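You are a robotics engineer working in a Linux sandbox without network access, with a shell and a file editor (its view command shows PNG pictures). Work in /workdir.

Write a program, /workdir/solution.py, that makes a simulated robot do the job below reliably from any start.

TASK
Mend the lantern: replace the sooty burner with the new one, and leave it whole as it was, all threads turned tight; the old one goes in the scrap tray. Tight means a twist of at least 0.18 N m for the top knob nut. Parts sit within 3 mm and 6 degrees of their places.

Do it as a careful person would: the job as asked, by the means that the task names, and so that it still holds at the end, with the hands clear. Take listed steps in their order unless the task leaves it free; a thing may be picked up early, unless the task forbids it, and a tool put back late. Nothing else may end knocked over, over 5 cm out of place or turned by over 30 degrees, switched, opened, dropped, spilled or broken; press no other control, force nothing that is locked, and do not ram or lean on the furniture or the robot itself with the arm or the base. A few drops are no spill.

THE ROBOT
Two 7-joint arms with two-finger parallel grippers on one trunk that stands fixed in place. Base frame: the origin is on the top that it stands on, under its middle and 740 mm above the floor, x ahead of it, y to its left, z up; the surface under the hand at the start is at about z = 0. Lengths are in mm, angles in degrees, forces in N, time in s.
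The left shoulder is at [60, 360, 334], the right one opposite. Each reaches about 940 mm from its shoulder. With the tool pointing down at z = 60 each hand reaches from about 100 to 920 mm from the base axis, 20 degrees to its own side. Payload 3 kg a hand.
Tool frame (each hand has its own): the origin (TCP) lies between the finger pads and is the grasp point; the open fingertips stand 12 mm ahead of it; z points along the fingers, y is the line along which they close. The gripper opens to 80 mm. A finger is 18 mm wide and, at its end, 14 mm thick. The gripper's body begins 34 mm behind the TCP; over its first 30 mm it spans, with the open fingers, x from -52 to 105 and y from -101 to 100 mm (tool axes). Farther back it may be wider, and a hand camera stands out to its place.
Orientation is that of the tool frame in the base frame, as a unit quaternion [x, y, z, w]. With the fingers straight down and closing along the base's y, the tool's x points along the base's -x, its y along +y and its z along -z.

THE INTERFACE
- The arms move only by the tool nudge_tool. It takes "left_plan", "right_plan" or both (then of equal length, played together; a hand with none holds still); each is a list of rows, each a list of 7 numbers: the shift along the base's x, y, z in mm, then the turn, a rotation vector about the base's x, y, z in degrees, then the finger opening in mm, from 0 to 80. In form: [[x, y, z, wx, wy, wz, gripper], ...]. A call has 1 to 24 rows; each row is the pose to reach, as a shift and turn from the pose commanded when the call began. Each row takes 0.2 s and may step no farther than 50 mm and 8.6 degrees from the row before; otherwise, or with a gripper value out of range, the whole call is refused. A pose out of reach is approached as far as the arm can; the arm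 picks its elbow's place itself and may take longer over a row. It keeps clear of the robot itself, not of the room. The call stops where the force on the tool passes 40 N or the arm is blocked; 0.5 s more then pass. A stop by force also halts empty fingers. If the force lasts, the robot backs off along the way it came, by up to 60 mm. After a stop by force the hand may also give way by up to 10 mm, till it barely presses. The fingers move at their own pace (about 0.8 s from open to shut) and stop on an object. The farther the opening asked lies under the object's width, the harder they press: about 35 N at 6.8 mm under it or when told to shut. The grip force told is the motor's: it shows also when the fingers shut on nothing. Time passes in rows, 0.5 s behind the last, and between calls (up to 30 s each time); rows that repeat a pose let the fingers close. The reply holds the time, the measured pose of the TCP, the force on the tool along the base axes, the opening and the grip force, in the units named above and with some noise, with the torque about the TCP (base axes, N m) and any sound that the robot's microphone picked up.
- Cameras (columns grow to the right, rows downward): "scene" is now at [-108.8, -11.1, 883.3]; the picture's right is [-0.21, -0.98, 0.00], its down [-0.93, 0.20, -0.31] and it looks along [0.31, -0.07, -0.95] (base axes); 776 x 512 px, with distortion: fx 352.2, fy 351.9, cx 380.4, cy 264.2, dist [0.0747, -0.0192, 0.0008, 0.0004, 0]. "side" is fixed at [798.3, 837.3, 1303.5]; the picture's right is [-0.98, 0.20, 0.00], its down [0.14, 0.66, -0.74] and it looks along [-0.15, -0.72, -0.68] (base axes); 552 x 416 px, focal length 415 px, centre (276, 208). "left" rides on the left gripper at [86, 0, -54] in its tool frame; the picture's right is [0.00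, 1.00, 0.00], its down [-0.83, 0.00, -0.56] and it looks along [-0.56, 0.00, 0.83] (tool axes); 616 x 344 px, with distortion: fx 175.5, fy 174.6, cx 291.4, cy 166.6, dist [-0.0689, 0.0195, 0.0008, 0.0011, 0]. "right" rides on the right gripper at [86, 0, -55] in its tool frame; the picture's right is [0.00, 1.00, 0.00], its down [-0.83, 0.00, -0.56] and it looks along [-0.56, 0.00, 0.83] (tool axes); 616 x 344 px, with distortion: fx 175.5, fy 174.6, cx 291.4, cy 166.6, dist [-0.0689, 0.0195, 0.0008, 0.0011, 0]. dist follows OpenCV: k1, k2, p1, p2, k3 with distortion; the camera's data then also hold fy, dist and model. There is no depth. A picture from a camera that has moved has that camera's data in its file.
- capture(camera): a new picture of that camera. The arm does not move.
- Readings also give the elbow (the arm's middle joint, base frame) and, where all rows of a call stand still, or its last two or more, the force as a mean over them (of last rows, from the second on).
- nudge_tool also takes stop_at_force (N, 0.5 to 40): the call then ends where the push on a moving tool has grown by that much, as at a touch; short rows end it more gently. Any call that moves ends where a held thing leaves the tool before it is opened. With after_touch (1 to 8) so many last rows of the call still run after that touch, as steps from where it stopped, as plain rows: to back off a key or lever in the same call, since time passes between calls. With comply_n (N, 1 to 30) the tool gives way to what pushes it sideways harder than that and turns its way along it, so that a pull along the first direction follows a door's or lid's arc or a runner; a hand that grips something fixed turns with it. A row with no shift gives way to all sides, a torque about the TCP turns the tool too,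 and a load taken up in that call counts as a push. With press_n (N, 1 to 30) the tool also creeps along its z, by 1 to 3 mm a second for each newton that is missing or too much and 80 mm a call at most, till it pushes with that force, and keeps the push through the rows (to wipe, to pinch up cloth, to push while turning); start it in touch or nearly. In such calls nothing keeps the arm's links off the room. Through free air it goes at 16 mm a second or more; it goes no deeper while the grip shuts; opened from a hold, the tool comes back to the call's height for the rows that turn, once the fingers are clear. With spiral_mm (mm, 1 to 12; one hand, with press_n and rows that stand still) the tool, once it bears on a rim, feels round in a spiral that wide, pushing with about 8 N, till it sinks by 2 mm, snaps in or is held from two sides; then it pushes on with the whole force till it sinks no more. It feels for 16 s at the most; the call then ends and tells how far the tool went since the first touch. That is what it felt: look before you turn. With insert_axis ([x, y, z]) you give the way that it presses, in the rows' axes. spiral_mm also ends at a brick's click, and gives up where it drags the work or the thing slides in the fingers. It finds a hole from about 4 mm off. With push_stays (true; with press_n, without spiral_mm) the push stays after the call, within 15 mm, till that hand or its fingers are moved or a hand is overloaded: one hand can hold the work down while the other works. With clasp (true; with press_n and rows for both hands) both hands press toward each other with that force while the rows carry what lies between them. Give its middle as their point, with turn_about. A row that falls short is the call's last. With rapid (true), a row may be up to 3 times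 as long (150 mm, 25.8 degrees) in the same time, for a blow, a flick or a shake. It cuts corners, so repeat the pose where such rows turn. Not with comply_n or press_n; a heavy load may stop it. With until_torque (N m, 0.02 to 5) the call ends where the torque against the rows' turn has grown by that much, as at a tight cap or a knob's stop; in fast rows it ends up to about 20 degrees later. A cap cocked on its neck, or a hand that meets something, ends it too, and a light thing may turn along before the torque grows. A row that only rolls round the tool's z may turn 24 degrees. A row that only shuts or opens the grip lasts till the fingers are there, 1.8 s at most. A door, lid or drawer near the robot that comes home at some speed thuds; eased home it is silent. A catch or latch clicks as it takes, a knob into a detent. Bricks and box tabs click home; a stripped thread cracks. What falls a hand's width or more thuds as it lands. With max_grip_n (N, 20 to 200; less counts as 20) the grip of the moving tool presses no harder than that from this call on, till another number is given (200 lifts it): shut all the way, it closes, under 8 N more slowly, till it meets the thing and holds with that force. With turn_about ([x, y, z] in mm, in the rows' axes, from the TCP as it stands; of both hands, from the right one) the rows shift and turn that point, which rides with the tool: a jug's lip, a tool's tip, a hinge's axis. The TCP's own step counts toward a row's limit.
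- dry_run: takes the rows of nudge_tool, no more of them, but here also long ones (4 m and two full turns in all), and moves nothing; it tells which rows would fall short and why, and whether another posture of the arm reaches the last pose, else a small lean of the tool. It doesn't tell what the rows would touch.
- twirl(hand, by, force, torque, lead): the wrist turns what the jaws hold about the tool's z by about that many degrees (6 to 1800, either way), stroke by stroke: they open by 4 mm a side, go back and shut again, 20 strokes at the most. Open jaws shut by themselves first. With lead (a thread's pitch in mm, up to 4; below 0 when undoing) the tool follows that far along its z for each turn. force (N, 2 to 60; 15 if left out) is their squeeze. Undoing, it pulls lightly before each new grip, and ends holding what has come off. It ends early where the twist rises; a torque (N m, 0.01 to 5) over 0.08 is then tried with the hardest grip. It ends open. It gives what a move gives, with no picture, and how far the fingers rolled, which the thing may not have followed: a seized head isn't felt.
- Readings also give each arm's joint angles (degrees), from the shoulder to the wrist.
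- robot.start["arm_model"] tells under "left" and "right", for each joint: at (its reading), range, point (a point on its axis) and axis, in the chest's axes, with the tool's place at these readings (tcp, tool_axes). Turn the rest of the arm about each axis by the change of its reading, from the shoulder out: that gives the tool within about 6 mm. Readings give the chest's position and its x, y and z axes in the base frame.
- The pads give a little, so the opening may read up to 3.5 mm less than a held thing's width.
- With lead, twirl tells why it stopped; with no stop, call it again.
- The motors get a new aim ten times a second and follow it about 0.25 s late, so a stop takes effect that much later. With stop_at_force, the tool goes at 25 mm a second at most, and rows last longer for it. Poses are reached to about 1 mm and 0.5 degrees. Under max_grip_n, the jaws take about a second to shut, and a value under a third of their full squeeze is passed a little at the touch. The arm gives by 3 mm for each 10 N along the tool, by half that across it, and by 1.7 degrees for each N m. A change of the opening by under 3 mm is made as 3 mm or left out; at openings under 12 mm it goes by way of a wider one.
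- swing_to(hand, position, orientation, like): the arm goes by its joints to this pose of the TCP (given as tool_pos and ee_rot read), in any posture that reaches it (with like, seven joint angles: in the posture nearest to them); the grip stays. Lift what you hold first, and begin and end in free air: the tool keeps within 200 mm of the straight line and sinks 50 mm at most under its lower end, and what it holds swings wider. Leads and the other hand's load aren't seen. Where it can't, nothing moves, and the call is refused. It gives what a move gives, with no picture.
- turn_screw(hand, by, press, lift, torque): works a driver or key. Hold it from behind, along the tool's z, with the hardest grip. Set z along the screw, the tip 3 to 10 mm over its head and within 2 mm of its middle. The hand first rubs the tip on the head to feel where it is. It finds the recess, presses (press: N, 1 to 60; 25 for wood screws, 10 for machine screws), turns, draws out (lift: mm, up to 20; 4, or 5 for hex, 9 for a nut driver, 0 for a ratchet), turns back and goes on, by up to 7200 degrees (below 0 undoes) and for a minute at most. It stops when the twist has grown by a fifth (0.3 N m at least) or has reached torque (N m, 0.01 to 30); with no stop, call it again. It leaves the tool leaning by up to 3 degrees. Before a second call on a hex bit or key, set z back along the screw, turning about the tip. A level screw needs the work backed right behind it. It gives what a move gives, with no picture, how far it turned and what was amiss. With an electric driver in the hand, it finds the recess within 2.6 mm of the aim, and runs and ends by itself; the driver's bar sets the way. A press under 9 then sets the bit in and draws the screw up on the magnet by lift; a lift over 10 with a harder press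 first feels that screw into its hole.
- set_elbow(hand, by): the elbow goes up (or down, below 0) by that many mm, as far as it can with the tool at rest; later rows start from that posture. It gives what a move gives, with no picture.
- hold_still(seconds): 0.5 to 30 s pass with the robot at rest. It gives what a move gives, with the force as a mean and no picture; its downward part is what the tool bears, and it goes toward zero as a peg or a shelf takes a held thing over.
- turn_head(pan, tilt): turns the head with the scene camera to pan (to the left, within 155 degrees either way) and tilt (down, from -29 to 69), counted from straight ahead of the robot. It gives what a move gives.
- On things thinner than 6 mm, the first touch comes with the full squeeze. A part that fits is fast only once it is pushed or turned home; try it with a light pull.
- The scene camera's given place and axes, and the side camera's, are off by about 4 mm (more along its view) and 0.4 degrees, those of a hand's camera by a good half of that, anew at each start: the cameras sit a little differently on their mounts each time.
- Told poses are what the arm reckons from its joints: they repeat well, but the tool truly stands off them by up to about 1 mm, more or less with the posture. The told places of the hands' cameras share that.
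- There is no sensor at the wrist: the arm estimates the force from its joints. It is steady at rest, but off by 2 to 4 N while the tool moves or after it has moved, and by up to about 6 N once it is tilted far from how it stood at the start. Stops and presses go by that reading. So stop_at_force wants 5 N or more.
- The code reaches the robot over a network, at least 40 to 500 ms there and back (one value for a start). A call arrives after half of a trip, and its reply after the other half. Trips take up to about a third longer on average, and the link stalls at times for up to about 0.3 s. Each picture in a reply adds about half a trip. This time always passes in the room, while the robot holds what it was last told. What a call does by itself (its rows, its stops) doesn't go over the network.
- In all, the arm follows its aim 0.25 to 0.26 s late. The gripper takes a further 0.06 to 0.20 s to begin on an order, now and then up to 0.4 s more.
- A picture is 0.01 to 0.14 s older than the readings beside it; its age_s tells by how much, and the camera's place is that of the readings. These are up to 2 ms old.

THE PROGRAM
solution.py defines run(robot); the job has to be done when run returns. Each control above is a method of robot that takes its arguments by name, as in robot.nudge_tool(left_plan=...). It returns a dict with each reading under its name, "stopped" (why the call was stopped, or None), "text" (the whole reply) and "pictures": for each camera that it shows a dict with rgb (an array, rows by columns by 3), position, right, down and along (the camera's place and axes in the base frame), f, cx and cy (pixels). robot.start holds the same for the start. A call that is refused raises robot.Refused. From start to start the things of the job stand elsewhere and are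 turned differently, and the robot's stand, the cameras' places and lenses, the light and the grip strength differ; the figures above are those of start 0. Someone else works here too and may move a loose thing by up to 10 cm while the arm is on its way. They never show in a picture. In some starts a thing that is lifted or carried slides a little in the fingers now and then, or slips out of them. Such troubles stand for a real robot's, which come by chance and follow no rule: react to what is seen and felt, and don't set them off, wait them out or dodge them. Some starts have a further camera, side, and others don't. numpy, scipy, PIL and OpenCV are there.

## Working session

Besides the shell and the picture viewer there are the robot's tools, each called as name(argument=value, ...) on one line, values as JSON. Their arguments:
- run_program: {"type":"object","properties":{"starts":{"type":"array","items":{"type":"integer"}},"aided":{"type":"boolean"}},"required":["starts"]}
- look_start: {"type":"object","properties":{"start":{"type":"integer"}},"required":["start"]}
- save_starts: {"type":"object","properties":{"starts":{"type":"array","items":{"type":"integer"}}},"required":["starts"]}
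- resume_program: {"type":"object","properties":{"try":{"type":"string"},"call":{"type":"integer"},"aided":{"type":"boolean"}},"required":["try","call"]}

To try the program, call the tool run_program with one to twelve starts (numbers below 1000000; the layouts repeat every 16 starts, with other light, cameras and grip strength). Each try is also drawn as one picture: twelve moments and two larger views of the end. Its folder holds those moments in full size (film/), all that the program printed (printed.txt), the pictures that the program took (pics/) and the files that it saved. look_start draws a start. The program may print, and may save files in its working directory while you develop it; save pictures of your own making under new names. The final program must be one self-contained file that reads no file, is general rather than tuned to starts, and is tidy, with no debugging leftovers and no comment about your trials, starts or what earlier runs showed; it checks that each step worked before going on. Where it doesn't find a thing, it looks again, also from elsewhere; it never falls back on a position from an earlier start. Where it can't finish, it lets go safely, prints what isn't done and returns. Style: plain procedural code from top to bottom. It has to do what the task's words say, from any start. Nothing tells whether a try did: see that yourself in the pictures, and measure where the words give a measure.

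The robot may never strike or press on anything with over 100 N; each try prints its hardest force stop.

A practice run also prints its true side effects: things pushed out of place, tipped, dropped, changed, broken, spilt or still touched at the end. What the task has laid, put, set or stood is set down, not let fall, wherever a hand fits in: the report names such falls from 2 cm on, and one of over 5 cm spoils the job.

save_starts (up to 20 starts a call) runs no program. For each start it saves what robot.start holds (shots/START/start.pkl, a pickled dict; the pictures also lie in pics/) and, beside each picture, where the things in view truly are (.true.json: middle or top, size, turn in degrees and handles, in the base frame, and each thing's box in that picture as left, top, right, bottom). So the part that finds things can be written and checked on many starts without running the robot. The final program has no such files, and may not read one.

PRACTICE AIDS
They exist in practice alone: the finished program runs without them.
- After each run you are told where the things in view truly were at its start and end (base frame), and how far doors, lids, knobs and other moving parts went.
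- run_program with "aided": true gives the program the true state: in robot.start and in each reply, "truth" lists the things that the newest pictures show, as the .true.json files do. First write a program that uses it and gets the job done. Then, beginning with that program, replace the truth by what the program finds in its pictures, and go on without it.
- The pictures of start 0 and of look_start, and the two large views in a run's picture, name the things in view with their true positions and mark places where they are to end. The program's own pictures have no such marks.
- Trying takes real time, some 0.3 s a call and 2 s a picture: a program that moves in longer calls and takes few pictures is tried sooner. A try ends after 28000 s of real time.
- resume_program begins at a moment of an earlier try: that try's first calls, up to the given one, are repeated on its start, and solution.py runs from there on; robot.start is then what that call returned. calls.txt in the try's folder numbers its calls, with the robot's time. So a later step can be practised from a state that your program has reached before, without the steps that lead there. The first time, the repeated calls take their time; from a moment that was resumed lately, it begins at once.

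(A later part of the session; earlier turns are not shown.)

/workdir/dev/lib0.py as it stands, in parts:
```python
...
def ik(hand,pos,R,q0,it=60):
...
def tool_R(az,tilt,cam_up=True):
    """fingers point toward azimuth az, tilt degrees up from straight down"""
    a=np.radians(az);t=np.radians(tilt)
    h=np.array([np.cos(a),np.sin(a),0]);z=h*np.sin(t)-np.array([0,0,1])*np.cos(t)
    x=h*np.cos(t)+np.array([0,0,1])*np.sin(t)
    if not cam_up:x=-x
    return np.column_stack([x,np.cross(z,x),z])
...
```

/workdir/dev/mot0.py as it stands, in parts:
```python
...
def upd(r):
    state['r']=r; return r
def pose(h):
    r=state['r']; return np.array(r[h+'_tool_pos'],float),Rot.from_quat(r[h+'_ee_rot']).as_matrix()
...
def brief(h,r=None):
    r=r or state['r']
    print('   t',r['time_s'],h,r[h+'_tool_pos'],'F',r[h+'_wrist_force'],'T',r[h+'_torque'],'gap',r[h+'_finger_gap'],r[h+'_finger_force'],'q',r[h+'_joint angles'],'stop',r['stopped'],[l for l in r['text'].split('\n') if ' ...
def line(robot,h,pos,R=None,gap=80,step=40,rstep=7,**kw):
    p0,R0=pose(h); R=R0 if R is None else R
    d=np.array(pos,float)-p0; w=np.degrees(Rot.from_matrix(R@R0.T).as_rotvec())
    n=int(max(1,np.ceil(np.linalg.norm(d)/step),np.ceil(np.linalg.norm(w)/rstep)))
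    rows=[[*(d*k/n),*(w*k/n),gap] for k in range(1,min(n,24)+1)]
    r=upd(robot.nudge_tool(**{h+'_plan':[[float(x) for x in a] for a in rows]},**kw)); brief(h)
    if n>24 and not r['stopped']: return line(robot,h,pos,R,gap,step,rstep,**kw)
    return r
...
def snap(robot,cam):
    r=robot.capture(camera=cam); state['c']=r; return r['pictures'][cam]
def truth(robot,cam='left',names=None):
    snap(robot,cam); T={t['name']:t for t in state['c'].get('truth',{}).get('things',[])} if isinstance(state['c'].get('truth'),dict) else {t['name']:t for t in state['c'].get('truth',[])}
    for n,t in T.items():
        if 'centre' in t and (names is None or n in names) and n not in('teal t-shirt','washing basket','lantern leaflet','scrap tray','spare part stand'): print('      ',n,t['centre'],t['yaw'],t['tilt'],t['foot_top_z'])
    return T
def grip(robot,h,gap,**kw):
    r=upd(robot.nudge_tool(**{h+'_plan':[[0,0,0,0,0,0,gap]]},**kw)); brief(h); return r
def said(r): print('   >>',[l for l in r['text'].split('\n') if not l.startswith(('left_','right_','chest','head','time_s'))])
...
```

View /workdir/pics/a.png

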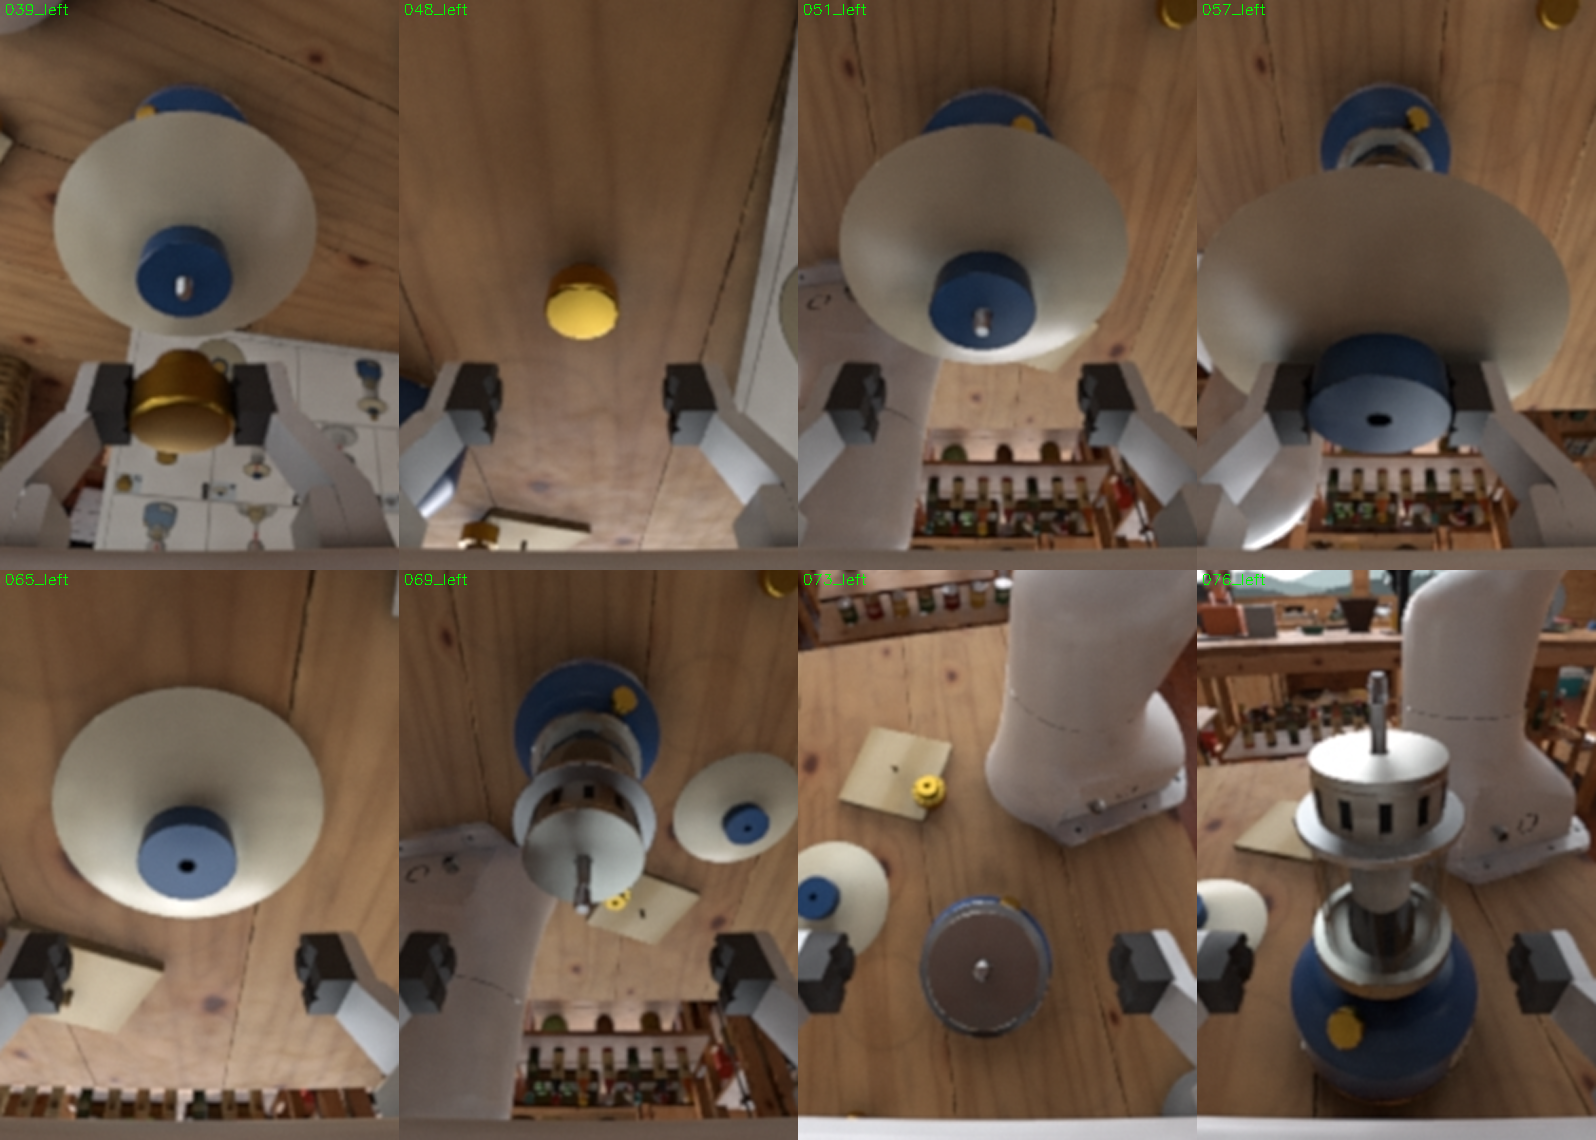

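```bash
cd /workdir/dev
python3 - <<'EOF'
from lib0 import *
q=np.array([58.4, 1.6, 21.0, 138.7, 127.8, 21.0, 37.7])
for p,az,t in [((165,-171,170),-100,50),((200,-20,20),-100,50),((130,-50,20),-100,50),((330,-350,62),-70,50),((200,-20,50),-100,50),((229,334,30),-10,0),((195,-345,25),-100,45)]:
    r=ik('left',np.array(p,float),tool_R(az,t),q); print(p,r)
EOF
cat > e3.py <<'EOF'
def rows_(robot,h,rows,**kw):
    r=upd(robot.nudge_tool(**{h+'_plan':[[float(x) for x in a] for a in rows]},**kw)); brief(h); return r
def run(robot):
    upd(robot.hold_still(seconds=0.5))
    L=np.array([165,-170.7,0]); up=lambda z:np.array([0,0,z]); T=tool_R(-100,50); N=['slotted chimney','hire lantern tank']
    line(robot,'left',L+[10,60,230],tool_R(-100,75))
    line(robot,'left',L+up(215),T,gap=70); snap(robot,'left')
    line(robot,'left',L+up(169),T,gap=70); snap(robot,'left')
    grip(robot,'left',0,max_grip_n=25); truth(robot,names=N)
    line(robot,'left',L+up(224),gap=0,step=20); truth(robot,names=N)
    for dx in (0,1,-1.5,2,3):
        print('OFFSET',dx)
        line(robot,'left',L+[dx,0,222],gap=0)
        r=line(robot,'left',L+[dx,0,192],gap=0,step=3,stop_at_force=5); truth(robot,names=N)
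        if r['stopped']:
            r=rows_(robot,'left',[[0]*7]*2,press_n=6,spiral_mm=5,insert_axis=[0,0,-1]); said(r); truth(robot,names=N)
        p,_=pose('left')
        line(robot,'left',[p[0],p[1],224],gap=0,step=20)
EOF
cat lib0.py mot0.py e3.py > ../solution.py
```

```text
(165, -171, 170) [ 58.8  10.9  20.7 135.  132.7  18.2  29.1]
(200, -20, 20) [ 50.   23.   10.2 151.4 138.4  42.9   1.2]
(130, -50, 20) [ 57.   23.9  15.4 150.6 153.3  41.6  -3.5]
(330, -350, 62) [ 73.2  55.9  -2.6  74.2 164.    0.1  18.8]
(200, -20, 50) [ 50.1  16.6  11.3 153.8 136.6  40.4   5.8]
(229, 334, 30) [ 48.7  13.  -15.2 170.3 130.6   4.5  73.2]
(195, -345, 25) [ 61.4  55.8  25.3  87.  116.3   1.   32.6]
```

resume_program(try="010_start1", call=76, aided=true)

```text
refused: call: 1 to 59 in that try
```

```bash
cd /workdir; cat > dev/last.sh <<'EOF'
#!/bin/bash
D=$(ls -d /workdir/runs/*/ | tail -1); echo $D; sed -E "s/ q \[[^]]*\]//; s/stopped in row ([0-9]+) \(left hand\): the force on the tool changed by as much as was asked.*/FORCE row \1/; s/ stop None \[\]//" $D/printed.txt | cut -c1-${1:-260}
EOF
chmod +x dev/last.sh; dev/last.sh 400
```

```text
/workdir/runs/010_start1/
   t 3.2 right [647.6, -400.9, 479.1] F [-0.4, 1.7, -0.6] T [-0.23, 0.01, -0.19] gap 80.0 0.1
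   asked [-90  25  85 100  25  75 -20] dq [ 0.2 -0.8 -0.7 -0.2  0.9  0.4 -0.7] 2.4
   t 6.5 left [164.2, -169.8, 299.9] F [3.7, 0.1, 1.6] T [0.07, 0.38, 0.04] gap 40.0 0.0
   t 8.9 left [164.8, -170.6, 206.1] F [2.5, -0.9, 2.6] T [0.13, 0.27, 0.1] gap 36.0 0.0
   t 12.5 left [164.6, -170.3, 206.1] F [2.4, 0.6, -0.4] T [0.06, 0.26, -0.03] gap 36.3 0.1
       hire lantern tank [164.0, -171.0, 99.0] -125.0 0 [0.0, 198.0]
       top knob nut [165.0, -171.0, 201.0] -4.0 0 [190.0, 211.0]
   t 16.4 left [165.2, -170.6, 206.9] F [3.5, 1.0, 2.3] T [-0.25, 0.36, -0.01] gap 36.0 0.0
       hire lantern tank [164.0, -171.0, 99.0] -125.0 0 [0.0, 198.0]
       top knob nut [165.0, -171.0, 201.0] 116.0 0 [191.0, 212.0]
   t 20.2 left [165.0, -170.1, 206.9] F [0.6, 0.8, 2.9] T [-0.21, 0.02, 0.04] gap 36.0 0.0
   t 24.0 left [164.8, -170.1, 207.4] F [1.1, 0.4, 0.5] T [-0.16, 0.14, 0.0] gap 36.0 0.1
   t 27.8 left [164.4, -170.2, 207.7] F [1.4, 0.4, 2.4] T [-0.11, 0.21, 0.13] gap 36.0 0.1
   t 31.6 left [164.6, -170.2, 208.1] F [2.3, 0.9, 0.4] T [-0.11, 0.28, -0.01] gap 36.0 0.0
   t 35.3 left [164.5, -170.5, 208.2] F [2.2, 0.4, 0.8] T [-0.09, 0.17, -0.02] gap 36.0 0.0
   t 38.9 left [164.6, -170.2, 208.4] F [0.5, 0.5, 1.4] T [0.08, -0.04, 0.05] gap 36.0 0.1
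   t 42.7 left [164.5, -170.3, 208.8] F [0.8, 1.3, 1.4] T [-0.07, 0.02, 0.06] gap 36.3 0.0
       hire lantern tank [164.0, -171.0, 99.0] -124.0 0 [0.0, 198.0]
       top knob nut [165.0, -171.0, 203.0] -122.0 0 [193.0, 214.0]
   t 46.6 left [164.7, -170.4, 209.0] F [0.5, 0.5, 0.2] T [-0.07, 0.08, -0.03] gap 36.0 0.1
   t 50.4 left [164.7, -170.8, 209.5] F [2.0, 0.6, 0.2] T [-0.09, 0.21, -0.03] gap 35.6 0.1
   t 54.1 left [164.7, -170.7, 209.5] F [3.7, 0.9, 0.3] T [-0.14, 0.37, 0.04] gap 36.3 0.0
   t 57.7 left [164.2, -170.8, 210.3] F [3.2, 0.6, 0.6] T [-0.08, 0.3, 0.11] gap 35.6 0.1
   t 61.3 left [165.2, -170.4, 210.3] F [2.1, 2.3, 0.3] T [-0.31, 0.24, -0.04] gap 36.0 0.1
   t 65.1 left [165.0, -170.3, 210.5] F [2.2, 0.4, 0.6] T [-0.2, 0.19, -0.06] gap 35.6 0.0
   t 68.9 left [164.5, -170.7, 211.4] F [2.5, -0.6, 0.0] T [-0.04, 0.22, 0.04] gap 35.6 0.0
   t 72.5 left [164.7, -170.7, 211.3] F [1.1, -0.1, 2.5] T [-0.01, 0.04, 0.01] gap 36.3 0.0
       hire lantern tank [164.0, -171.0, 99.0] -124.0 0 [0.0, 198.0]
       top knob nut [165.0, -171.0, 206.0] 120.0 0 [196.0, 217.0]
   t 81.4 left [164.4, -170.8, 216.4] F [2.4, -1.8, -0.6] T [0.16, 0.28, -0.17] gap 29.1 24.6 stop it has come off its thread and is still held []
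   >> ['fingers rolled: -170.0', 'strokes: 2', 'stopped: it has come off its thread and is still held']
       hire lantern tank [164.0, -171.0, 99.0] -124.0 0 [0.0, 198.0]
       top knob nut [165.0, -171.0, 211.0] -70.0 0 [201.0, 222.0]
   t 82.5 left [164.4, -170.0, 247.1] F [2.3, -0.6, 1.4] T [0.01, 0.1, -0.02] gap 29.1 40.5
   t 86.6 left [290.0, -60.6, 259.7] F [2.3, 0.6, 1.9] T [-0.22, 0.25, -0.06] gap 29.1 40.9
   t 88.4 left [290.1, -60.2, 30.0] F [0.1, 0.5, 1.4] T [-0.08, 0.02, -0.02] gap 29.1 41.2
   t 90.3 left [289.6, -60.6, 15.8] F [1.0, 0.8, 2.0] T [-0.02, 0.02, 0.13] gap 29.1 40.6 stop FORCE row 6
       top knob nut [290.0, -61.0, 11.0] -180.0 0 [0.0, 21.0]
   t 91.8 left [289.9, -59.5, 15.7] F [1.8, -0.5, 1.9] T [0.05, -0.02, 0.03] gap 49.9 0.0
   t 92.8 left [290.2, -60.0, 60.3] F [0.1, 0.3, 1.3] T [-0.03, -0.11, 0.08] gap 49.9 0.1
       top knob nut [290.0, -60.0, 11.0] -180.0 0 [0.0, 21.0]
   t 94.8 left [249.4, -100.6, 260.5] F [2.4, 1.1, 2.6] T [-0.08, 0.19, -0.1] gap 60.1 0.0
   t 96.2 left [164.3, -170.3, 228.7] F [2.5, 0.2, 0.4] T [-0.07, 0.4, 0.03] gap 60.1 0.1
   t 97.4 left [164.9, -169.2, 188.4] F [2.0, -0.8, 1.4] T [0.07, 0.19, 0.14] gap 60.1 0.0
   t 99.0 left [165.0, -169.2, 188.6] F [2.2, -0.5, 1.4] T [0.05, 0.2, 0.14] gap 39.1 20.2
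   t 100.2 left [164.9, -170.3, 259.9] F [1.5, 1.6, 0.2] T [-0.15, 0.13, -0.15] gap 39.1 20.1
       hire lantern tank [164.0, -171.0, 99.0] -124.0 0 [0.0, 198.0]
       burner [195.0, -345.0, 21.0] -171.0 0 [9.0, 33.0]
       lantern globe [165.0, -171.0, 110.0] -124.0 0 [75.0, 145.0]
       lantern shade [165.0, -172.0, 247.0] -124.0 0 [232.0, 262.0]
       top knob nut [290.0, -60.0, 11.0] -180.0 0 [0.0, 21.0]
       sooty burner [165.0, -171.0, 87.0] -124.0 0 [75.0, 99.0]
   t 102.0 left [310.1, -250.7, 260.3] F [0.7, 0.2, 0.7] T [-0.06, 0.07, -0.02] gap 39.1 20.1
   t 103.9 left [309.5, -250.7, 45.0] F [1.9, 0.3, 2.3] T [-0.08, 0.23, -0.03] gap 39.1 20.5
   t 105.8 left [310.4, -250.3, 28.7] F [2.4, -0.4, 1.8] T [-0.01, 0.19, 0.12] gap 39.1 19.8 stop FORCE row 7
       lantern shade [311.0, -252.0, 15.0] -124.0 0 [0.0, 30.0]
   t 107.2 left [310.5, -249.2, 28.5] F [2.1, -0.7, 1.9] T [0.06, 0.17, 0.08] gap 70.1 0.1
   t 108.3 left [309.5, -250.4, 79.9] F [1.4, 0.8, 1.2] T [-0.13, 0.11, -0.04] gap 70.1 0.0
       lantern shade [311.0, -251.0, 15.0] -124.0 0 [0.0, 30.0]
   t 110.2 left [280.0, -199.6, 269.9] F [2.2, -1.1, 2.7] T [0.01, 0.18, 0.07] gap 80.0 0.0
   t 111.7 left [164.8, -170.2, 224.8] F [3.6, 0.4, 1.2] T [-0.01, 0.34, 0.11] gap 80.0 0.0
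       hire lantern tank [164.0, -171.0, 99.0] -124.0 0 [0.0, 198.0]
       burner [195.0, -345.0, 21.0] -171.0 0 [9.0, 33.0]
       lantern globe [165.0, -171.0, 110.0] -124.0 0 [75.0, 145.0]
       heat shield [165.0, -171.0, 154.0] -124.0 0 [145.0, 162.0]
       slotted chimney [165.0, -171.0, 161.0] -124.0 0 [149.0, 172.0]
       lantern shade [311.0, -251.0, 15.0] -124.0 0 [0.0, 30.0]
       top knob nut [290.0, -60.0, 11.0] -180.0 0 [0.0, 21.0]
       sooty burner [165.0, -171.0, 87.0] -124.0 0 [75.0, 99.0]
   t 112.9 left [184.0, -110.2, 260.1] F [1.8, -0.4, 0.8] T [-0.06, 0.14, -0.04] gap 80.0 0.0
   t 116.9 left [164.5, -170.1, 230.3] F [-0.6, 1.5, 1.4] T [0.0, -0.15, -0.18] gap 80.0 0.0
   t 118.3 left [174.7, -110.7, 230.1] F [1.1, -0.3, 2.9] T [0.11, -0.14, -0.6] gap 80.0 0.0
   t 119.5 left [174.6, -110.0, 129.8] F [1.0, -0.2, 0.3] T [-0.12, 0.01, -0.47] gap 80.0 0.1
```

```bash
cd /workdir; ls dev runs; cat dev/lib0.py dev/mot0.py dev/e3.py; cat dev/last.sh
```

```text
dev:
an1.py
body0.py
drawarm.py
e1.py
e2.py
e3.py
e4.py
kin.py
last.sh
lib0.py
mont.py
mot0.py
vis0.py

runs:
002_start1
003_start1
004_start9
005_start1
006_start1
007_start1
008_start1
009_start1
010_start1
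import numpy as np, cv2
from scipy.spatial.transform import Rotation as Rot
np.set_printoptions(precision=1, suppress=True, linewidth=160)
LO=np.array([-164,-99,-164,6,-164,-33,-209.]); HI=np.array([164,99,164,174,164,179,119.])
def zero_model(hand):
    s=1 if hand=='left' else -1
    P=np.array([[0,0,0],[0,0,0],[0,0,316],[82.5,0,316],[0,0,700],[0,0,700],[-88,0,807.]])+[60,360*s,334]
    A=np.array([[0,0,-s],[0,1,0],[0,0,-s],[0,1,0],[0,0,-s],[0,1,0],[0,0,-s]],float)
    return P,A,np.array([60-88,360*s,334+907.])
def rot(a,deg):
    return Rot.from_rotvec(np.radians(deg)*np.asarray(a,float)).as_matrix()
def fk(hand,q,full=False):
    P,A,t=zero_model(hand); R=np.eye(3); o=np.zeros(3); pts=[];axs=[];Rs=[]
    for i in range(7):
        p=R@P[i]+o; a=R@A[i]; pts.append(p); axs.append(a)
        M=rot(a,q[i]); R=M@R; o=M@(o-p)+p; Rs.append((R,o))
    if full: return R@t+o,R,np.array(pts),np.array(axs),Rs
    return R@t+o,R
def ik(hand,pos,R,q0,it=60):
    q=np.array(q0,float)
    for k in range(it):
        p,Rq,pts,axs,_=fk(hand,q,True)
        e=np.r_[pos-p,300*Rot.from_matrix(R@Rq.T).as_rotvec()]
        if np.abs(e).max()<0.05: return q
        J=np.vstack([np.cross(axs,p-pts).T,300*axs.T])
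        dq=np.degrees(J.T@np.linalg.solve(J@J.T+100*np.eye(6),e))
        dq*=min(1,20/np.abs(dq).max())
        q=np.clip(q+dq,LO,HI)
    return None
def tool_R(az,tilt,cam_up=True):
    """fingers point toward azimuth az, tilt degrees up from straight down"""
    a=np.radians(az);t=np.radians(tilt)
    h=np.array([np.cos(a),np.sin(a),0]);z=h*np.sin(t)-np.array([0,0,1])*np.cos(t)
    x=h*np.cos(t)+np.array([0,0,1])*np.sin(t)
    if not cam_up:x=-x
    return np.column_stack([x,np.cross(z,x),z])
def solutions(hand,pos,R,n=40,seed=0):
    rng=np.random.default_rng(seed);out=[]
    for k in range(n):
        q=ik(hand,np.array(pos,float),R,rng.uniform(LO,HI)*0.8+0.1*(LO+HI))
        if q is not None: out.append(q)
    return out
def margin(q): return min((q-LO).min(),(HI-q).min())
import time
state={}
def upd(r):
    state['r']=r; return r
def pose(h):
    r=state['r']; return np.array(r[h+'_tool_pos'],float),Rot.from_quat(r[h+'_ee_rot']).as_matrix()
def joints(h): return np.array(state['r'][h+'_joint angles'],float)
def brief(h,r=None):
    r=r or state['r']
    print('   t',r['time_s'],h,r[h+'_tool_pos'],'F',r[h+'_wrist_force'],'T',r[h+'_torque'],'gap',r[h+'_finger_gap'],r[h+'_finger_force'],'q',r[h+'_joint angles'],'stop',r['stopped'],[l for l in r['text'].split('\n') if 'reach' in l or 'sound' in l or 'heard' in l])
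def line(robot,h,pos,R=None,gap=80,step=40,rstep=7,**kw):
    p0,R0=pose(h); R=R0 if R is None else R
    d=np.array(pos,float)-p0; w=np.degrees(Rot.from_matrix(R@R0.T).as_rotvec())
    n=int(max(1,np.ceil(np.linalg.norm(d)/step),np.ceil(np.linalg.norm(w)/rstep)))
    rows=[[*(d*k/n),*(w*k/n),gap] for k in range(1,min(n,24)+1)]
    r=upd(robot.nudge_tool(**{h+'_plan':[[float(x) for x in a] for a in rows]},**kw)); brief(h)
    if n>24 and not r['stopped']: return line(robot,h,pos,R,gap,step,rstep,**kw)
    return r
def swing(robot,h,pos,R,like=None):
    if like is None:
        S=solutions(h,pos,R,30); q0=joints(h)
        like=min(S,key=lambda q:np.linalg.norm(q-q0)-3*min(margin(q),25))
    r=upd(robot.swing_to(hand=h,position=[float(x) for x in pos],orientation=[float(x) for x in Rot.from_matrix(R).as_quat()],like=[float(x) for x in like])); brief(h)
    return r
def snap(robot,cam):
    r=robot.capture(camera=cam); state['c']=r; return r['pictures'][cam]
def truth(robot,cam='left',names=None):
    snap(robot,cam); T={t['name']:t for t in state['c'].get('truth',{}).get('things',[])} if isinstance(state['c'].get('truth'),dict) else {t['name']:t for t in state['c'].get('truth',[])}
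    for n,t in T.items():
        if 'centre' in t and (names is None or n in names) and n not in('teal t-shirt','washing basket','lantern leaflet','scrap tray','spare part stand'): print('      ',n,t['centre'],t['yaw'],t['tilt'],t['foot_top_z'])
    return T
def grip(robot,h,gap,**kw):
    r=upd(robot.nudge_tool(**{h+'_plan':[[0,0,0,0,0,0,gap]]},**kw)); brief(h); return r
def said(r): print('   >>',[l for l in r['text'].split('\n') if not l.startswith(('left_','right_','chest','head','time_s'))])
def dry(robot,h,pos,R=None,gap=50,n=6):
    p0,R0=pose(h); R=R0 if R is None else R
    d=np.array(pos,float)-p0; w=np.degrees(Rot.from_matrix(R@R0.T).as_rotvec())
    r=robot.dry_run(**{h+'_plan':[[float(x) for x in (*(d*k/n),*(w*k/n),gap)] for k in range(1,n+1)]}); print('DRY',pos,r)
def swingq(robot,h,q):
    p,R=fk(h,q); t=time.time()
    try:
        r=swing(robot,h,p,R,q); print('   asked',np.array(q),'dq',joints(h)-q,round(time.time()-t,1)); return r
    except robot.Refused as e: print('REFUSED',q,e)
def rows_(robot,h,rows,**kw):
    r=upd(robot.nudge_tool(**{h+'_plan':[[float(x) for x in a] for a in rows]},**kw)); brief(h); return r
def run(robot):
    upd(robot.hold_still(seconds=0.5))
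    L=np.array([165,-170.7,0]); up=lambda z:np.array([0,0,z]); T=tool_R(-100,50); N=['slotted chimney','hire lantern tank']
    line(robot,'left',L+[10,60,230],tool_R(-100,75))
    line(robot,'left',L+up(215),T,gap=70); snap(robot,'left')
    line(robot,'left',L+up(169),T,gap=70); snap(robot,'left')
    grip(robot,'left',0,max_grip_n=25); truth(robot,names=N)
    line(robot,'left',L+up(224),gap=0,step=20); truth(robot,names=N)
    for dx in (0,1,-1.5,2,3):
        print('OFFSET',dx)
        line(robot,'left',L+[dx,0,222],gap=0)
        r=line(robot,'left',L+[dx,0,192],gap=0,step=3,stop_at_force=5); truth(robot,names=N)
        if r['stopped']:
            r=rows_(robot,'left',[[0]*7]*2,press_n=6,spiral_mm=5,insert_axis=[0,0,-1]); said(r); truth(robot,names=N)
        p,_=pose('left')
        line(robot,'left',[p[0],p[1],224],gap=0,step=20)
#!/bin/bash
D=$(ls -d /workdir/runs/*/ | tail -1); echo $D; sed -E "s/ q \[[^]]*\]//; s/stopped in row ([0-9]+) \(left hand\): the force on the tool changed by as much as was asked.*/FORCE row \1/; s/ stop None \[\]//" $D/printed.txt | cut -c1-${1:-260}
```

```bash
cd /workdir; cat dev/body0.py dev/vis0.py dev/mont.py; cat runs/010_start1/calls.txt | cut -c1-160 | tail -30
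```

```text
from lib0 import *
# capsules in the zero configuration of the right arm, relative to the shoulder: link, a, b, radius
CAPS=[(0,(0,0,-290),(0,0,-200),62),(0,(-90,0,-285),(0,0,-285),62),
 (1,(0,0,-190),(0,-20,-90),60),(1,(0,-20,-90),(0,-70,0),58),(1,(0,-75,0),(0,0,0),58),
 (2,(0,75,0),(0,0,0),58),(2,(0,70,0),(0,20,90),58),(2,(0,20,90),(0,0,190),58),
 (3,(0,0,190),(10,10,250),57),(3,(10,10,250),(82,55,316),54),(3,(82,60,316),(82,0,316),52),
 (4,(82,-60,316),(82,0,316),52),(4,(82,-55,316),(10,-10,385),54),(4,(10,-10,385),(0,0,440),57),
 (5,(0,0,440),(0,10,490),57),(5,(0,45,510),(0,80,570),38),(5,(0,80,570),(0,92,660),34),(5,(0,82,700),(0,20,700),50),
 (6,(0,-5,700),(0,20,700),48),(6,(0,0,700),(-88,0,690),42),(6,(-88,0,665),(-88,0,735),46),
 (7,(-88,0,750),(-88,0,780),45),(7,(-88,-75,783),(-88,75,783),20),
 (7,(-88,-75,830),(-88,75,830),30),(7,(-88,-80,853),(-88,80,853),22),(7,(1,0,841),(1,0,841),22),(7,(-66,0,811),(1,0,841),8)]
def capsules(hand,q):
    s=1 if hand=='left' else -1
    Rs=[(np.eye(3),np.zeros(3))]+fk(hand,q,True)[4]; out=[]
    for l,a,b,r in CAPS:
        f=lambda p:Rs[l][0]@(np.array(p)*[1,-s,1]+[60,360*s,334])+Rs[l][1]
        out.append((f(a),f(b),r,l))
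    return out
import cv2,json,numpy as np
def loadpic(f):
    f=f[:-4] if f.endswith('.png') else f
    p=json.load(open(f+'.json')); p['rgb']=cv2.imread(f+'.png')[:,:,::-1].copy()
    for k in ('position','right','down','along'): p[k]=np.array(p[k],float)
    return p
def project(p,X):
    d=np.asarray(X,float)-p['position']; z=d@p['along']; x=d@p['right']/z; y=d@p['down']/z
    k1,k2,p1,p2,k3=p.get('dist',[0]*5); r2=x*x+y*y; g=1+r2*(k1+r2*(k2+r2*k3))
    return np.stack([p['cx']+p['f']*(x*g+2*p1*x*y+p2*(r2+2*x*x)),p['cy']+p.get('fy',p['f'])*(y*g+p1*(r2+2*y*y)+2*p2*x*y)],-1)
def sideview(p,c,z0,z1,w=70,s=5,grid=True):
    h=np.array(c,float)-p['position'][:2];h/=np.linalg.norm(h);e=np.array([h[1],-h[0],0])
    U,Z=np.meshgrid(np.arange(-w,w,1/s),np.arange(z1,z0,-1/s))
    X=np.array([c[0],c[1],0])+U[...,None]*e+Z[...,None]*np.array([0,0,1])
    m=project(p,X).astype(np.float32)
    im=cv2.remap(p['rgb'][:,:,::-1].copy(),m[...,0],m[...,1],cv2.INTER_CUBIC)
    if grid:
        for z in range(int(np.ceil(z0/10)*10),int(z1),10):
            y=int((z1-z)*s); cv2.putText(im,str(z),(0,y),0,0.4,(0,255,0),1)
            for u in range(-(w//10)*10,w,10): cv2.circle(im,(int((u+w)*s),y),1,(0,255,0) if u else (0,0,255),-1)
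    return im
def topview(p,c,z,w=70,s=5,grid=True):
    Y,X=np.meshgrid(np.arange(w,-w,-1/s),np.arange(w,-w,-1/s))
    m=project(p,np.stack([X+c[0],Y+c[1],X*0+z],-1)).astype(np.float32)
    im=cv2.remap(p['rgb'][:,:,::-1].copy(),m[...,0],m[...,1],cv2.INTER_CUBIC)
    if grid:
        st=10 if s>=2 else 100
        for a in range(-(w//st)*st,w,st):
            for b in range(-(w//st)*st,w,st): cv2.circle(im,(int((a+w)*s),int((b+w)*s)),1,(0,255,0) if a or b else (0,0,255),-1)
    return im
import sys,cv2,numpy as np
def mont(files,out,cols=2,scale=1.0,crop=None,label=True):
    ims=[]
    for f in files:
        im=cv2.imread(f) if isinstance(f,str) else f
        if crop: im=im[crop[1]:crop[3],crop[0]:crop[2]]
        im=cv2.resize(im,None,fx=scale,fy=scale,interpolation=cv2.INTER_CUBIC if scale>=1 else cv2.INTER_AREA)
        if label and isinstance(f,str): cv2.putText(im,f.split('/')[-1][:-4],(4,14),0,0.5,(0,255,0),1)
        ims.append(im)
    H=max(i.shape[0] for i in ims);W=max(i.shape[1] for i in ims)
    rows=(len(ims)+cols-1)//cols
    M=np.zeros((rows*H,cols*W,3),np.uint8)
    for k,i in enumerate(ims): M[k//cols*H:k//cols*H+i.shape[0],k%cols*W:k%cols*W+i.shape[1]]=i
    cv2.imwrite(out,M)
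if __name__=='__main__':
    out,cols,scale,crop=sys.argv[1:5]
    mont(sys.argv[5:],out,int(cols),float(scale),None if crop=='-' else [int(x) for x in crop.split(',')])
30 88.4 s nudge_tool
31 90.3 s nudge_tool
32 90.4 s capture
33 91.8 s nudge_tool
34 92.8 s nudge_tool
35 92.9 s capture
36 94.8 s nudge_tool
37 96.2 s nudge_tool
38 96.3 s capture
39 97.4 s nudge_tool
40 99.0 s nudge_tool
41 99.1 s capture
42 100.2 s nudge_tool
43 100.4 s capture
44 102.0 s nudge_tool
45 103.9 s nudge_tool
46 105.8 s nudge_tool
47 106.0 s capture
48 107.2 s nudge_tool
49 108.3 s nudge_tool
50 108.4 s capture
51 110.2 s nudge_tool
52 111.7 s nudge_tool
53 111.8 s capture
54 112.9 s nudge_tool
55 116.9 s swing_to
56 117.0 s capture
57 118.3 s nudge_tool
58 119.5 s nudge_tool
59 119.7 s capture
```

resume_program(try="010_start1", call=59, aided=true)

```text
start 1: the program ran to its end; ended at 173 s after 38 calls; force stops 0; side effects: lp chimney is still touched; picture: runs/011_start1/film.png
truly, at the start (base frame, mm): hire lantern tank middle [164.0, -171.0, 99.0], turned -125.0 degrees; burner middle [195.0, -345.0, 21.0], turned -171.0 degrees; lantern shade middle [165.0, -170.0, 175.0], turned -125.0 degrees; top knob nut middle [165.0, -170.0, 200.0], turned -125.0 degrees; sooty burner middle [165.0, -170.0, 87.0], turned -125.0 degrees; scrap tray top [229.0, 334.0, 4.0], turned -98.0 degrees; lantern leaflet middle [440.0, 58.0, 133.0], turned -82.0 degrees; teal t-shirt middle [621.0, -416.0, 37.0], its own corners (two of the hem, then the upper outer ends) [[542.0, -420.0, 6.0], [614.0, -412.0, 6.0], [670.0, -514.0, 6.0], [566.0, -339.0, 6.0]], the middle of its top edge [705.0, -438.0, 10.0], 21% lying open; washing basket middle [618.0, -425.0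, 40.0], turned -90.0 degrees; spare part stand middle [230.0, -383.0, 11.0], turned -115.0 degrees
truly, at the end (base frame, mm): hire lantern tank middle [164.0, -172.0, 99.0], turned -124.0 degrees; burner middle [195.0, -345.0, 21.0], turned -171.0 degrees; heat shield middle [166.0, -171.0, 154.0], turned -125.0 degrees; slotted chimney middle [166.0, -170.0, 216.0], turned -125.0 degrees; lantern shade middle [311.0, -251.0, 15.0], turned -124.0 degrees; top knob nut middle [290.0, -60.0, 11.0], turned -180.0 degrees; sooty burner middle [166.0, -171.0, 87.0], turned -124.0 degrees; scrap tray top [229.0, 334.0, 4.0], turned -98.0 degrees; spare part stand middle [230.0, -383.0, 11.0], turned -115.0 degrees; lantern leaflet middle [441.0, 58.0, 133.0], turned -81.0 degrees; teal t-shirt middle [621.0, -416.0, 37.0], its own corners (two of the hem, then the upper outer ends) [[542.0, -420.0, 6.0], [614.0, -412.0, 6.0], [670.0, -514.0, 6.0], [566.0, -339.0, 6.0]], the middle of its top edge [705.0, -438.0, 10.0], 21% lying open
as was asked; the commanded pose now lies on the row's line, as far along as the tool got []
       hire lantern tank [164.0, -172.0, 99.0] -124.0 0 [0.0, 198.0]
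       slotted chimney [167.0, -173.0, 191.0] -125.0 0 [179.0, 202.0]
   t 161.8 left [165.4, -170.1, 169.1] F [2.2, 1.2, 1.7] T [0.0, 0.05, -0.39] gap 49.0 24.3 q [55.2, 11.2, 24.0, 135.1, 134.1, 18.4, 27.0] stop stopped in row 2 (left hand): it sank and bears again, or is held from two sides; the commanded pose is now the measured one []
   >> ["left joints allow a turn about the tool's z of: [240.0, -140.0]", 'the left tool went since the first touch: [-1.5, 1.3, -30.0]', 'stopped in row 2 (left hand): it sank and bears again, or is held from two sides; the commanded pose is now the measured one']
       hire lantern tank [164.0, -172.0, 99.0] -124.0 0 [0.0, 198.0]
       slotted chimney [166.0, -171.0, 161.0] -125.0 0 [149.0, 172.0]
   t 163.2 left [165.5, -169.5, 224.2] F [1.8, -0.8, 1.5] T [0.09, 0.13, -0.6] gap 49.0 23.7 q [53.8, 3.0, 27.2, 137.3, 122.0, 16.0, 43.6] stop None []
OFFSET 3
   t 164.1 left [167.5, -171.6, 221.8] F [2.0, 1.3, 1.4] T [-0.09, 0.2, -0.43] gap 49.0 23.4 q [53.7, 3.7, 27.0, 136.9, 122.0, 16.1, 43.1] stop None []
   t 166.6 left [168.6, -170.6, 199.1] F [0.8, 1.4, 1.6] T [-0.09, 0.06, -0.17] gap 49.0 23.7 q [53.7, 6.9, 26.1, 136.1, 127.3, 17.0, 35.8] stop stopped in row 10 (left hand): the force on the tool changed by as much as was asked; the commanded pose now lies on the row's line, as far along as the tool got []
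       hire lantern tank [164.0, -172.0, 99.0] -124.0 0 [0.0, 198.0]
       slotted chimney [169.0, -171.0, 191.0] -125.0 0 [179.0, 202.0]
   t 171.4 left [165.7, -170.0, 189.8] F [0.6, 0.6, 1.1] T [-0.14, 0.15, -0.24] gap 49.0 23.9 q [54.0, 8.1, 25.8, 136.0, 130.4, 17.5, 32.2] stop stopped in row 2 (left hand): it sank and bears again, or is held from two sides; the commanded pose is now the measured one []
   >> ["left joints allow a turn about the tool's z of: [240.0, -140.0]", 'the left tool went since the first touch: [-3.0, 0.8, -9.0]', 'stopped in row 2 (left hand): it sank and bears again, or is held from two sides; the commanded pose is now the measured one']
       hire lantern tank [164.0, -172.0, 99.0] -124.0 0 [0.0, 198.0]
       slotted chimney [166.0, -171.0, 182.0] -125.0 0 [170.0, 193.0]
   t 172.6 left [165.4, -169.7, 223.9] F [1.7, 0.2, 0.9] T [-0.01, 0.05, -0.5] gap 49.0 23.9 q [53.4, 3.0, 27.5, 137.4, 122.5, 16.2, 42.9] stop None []
```

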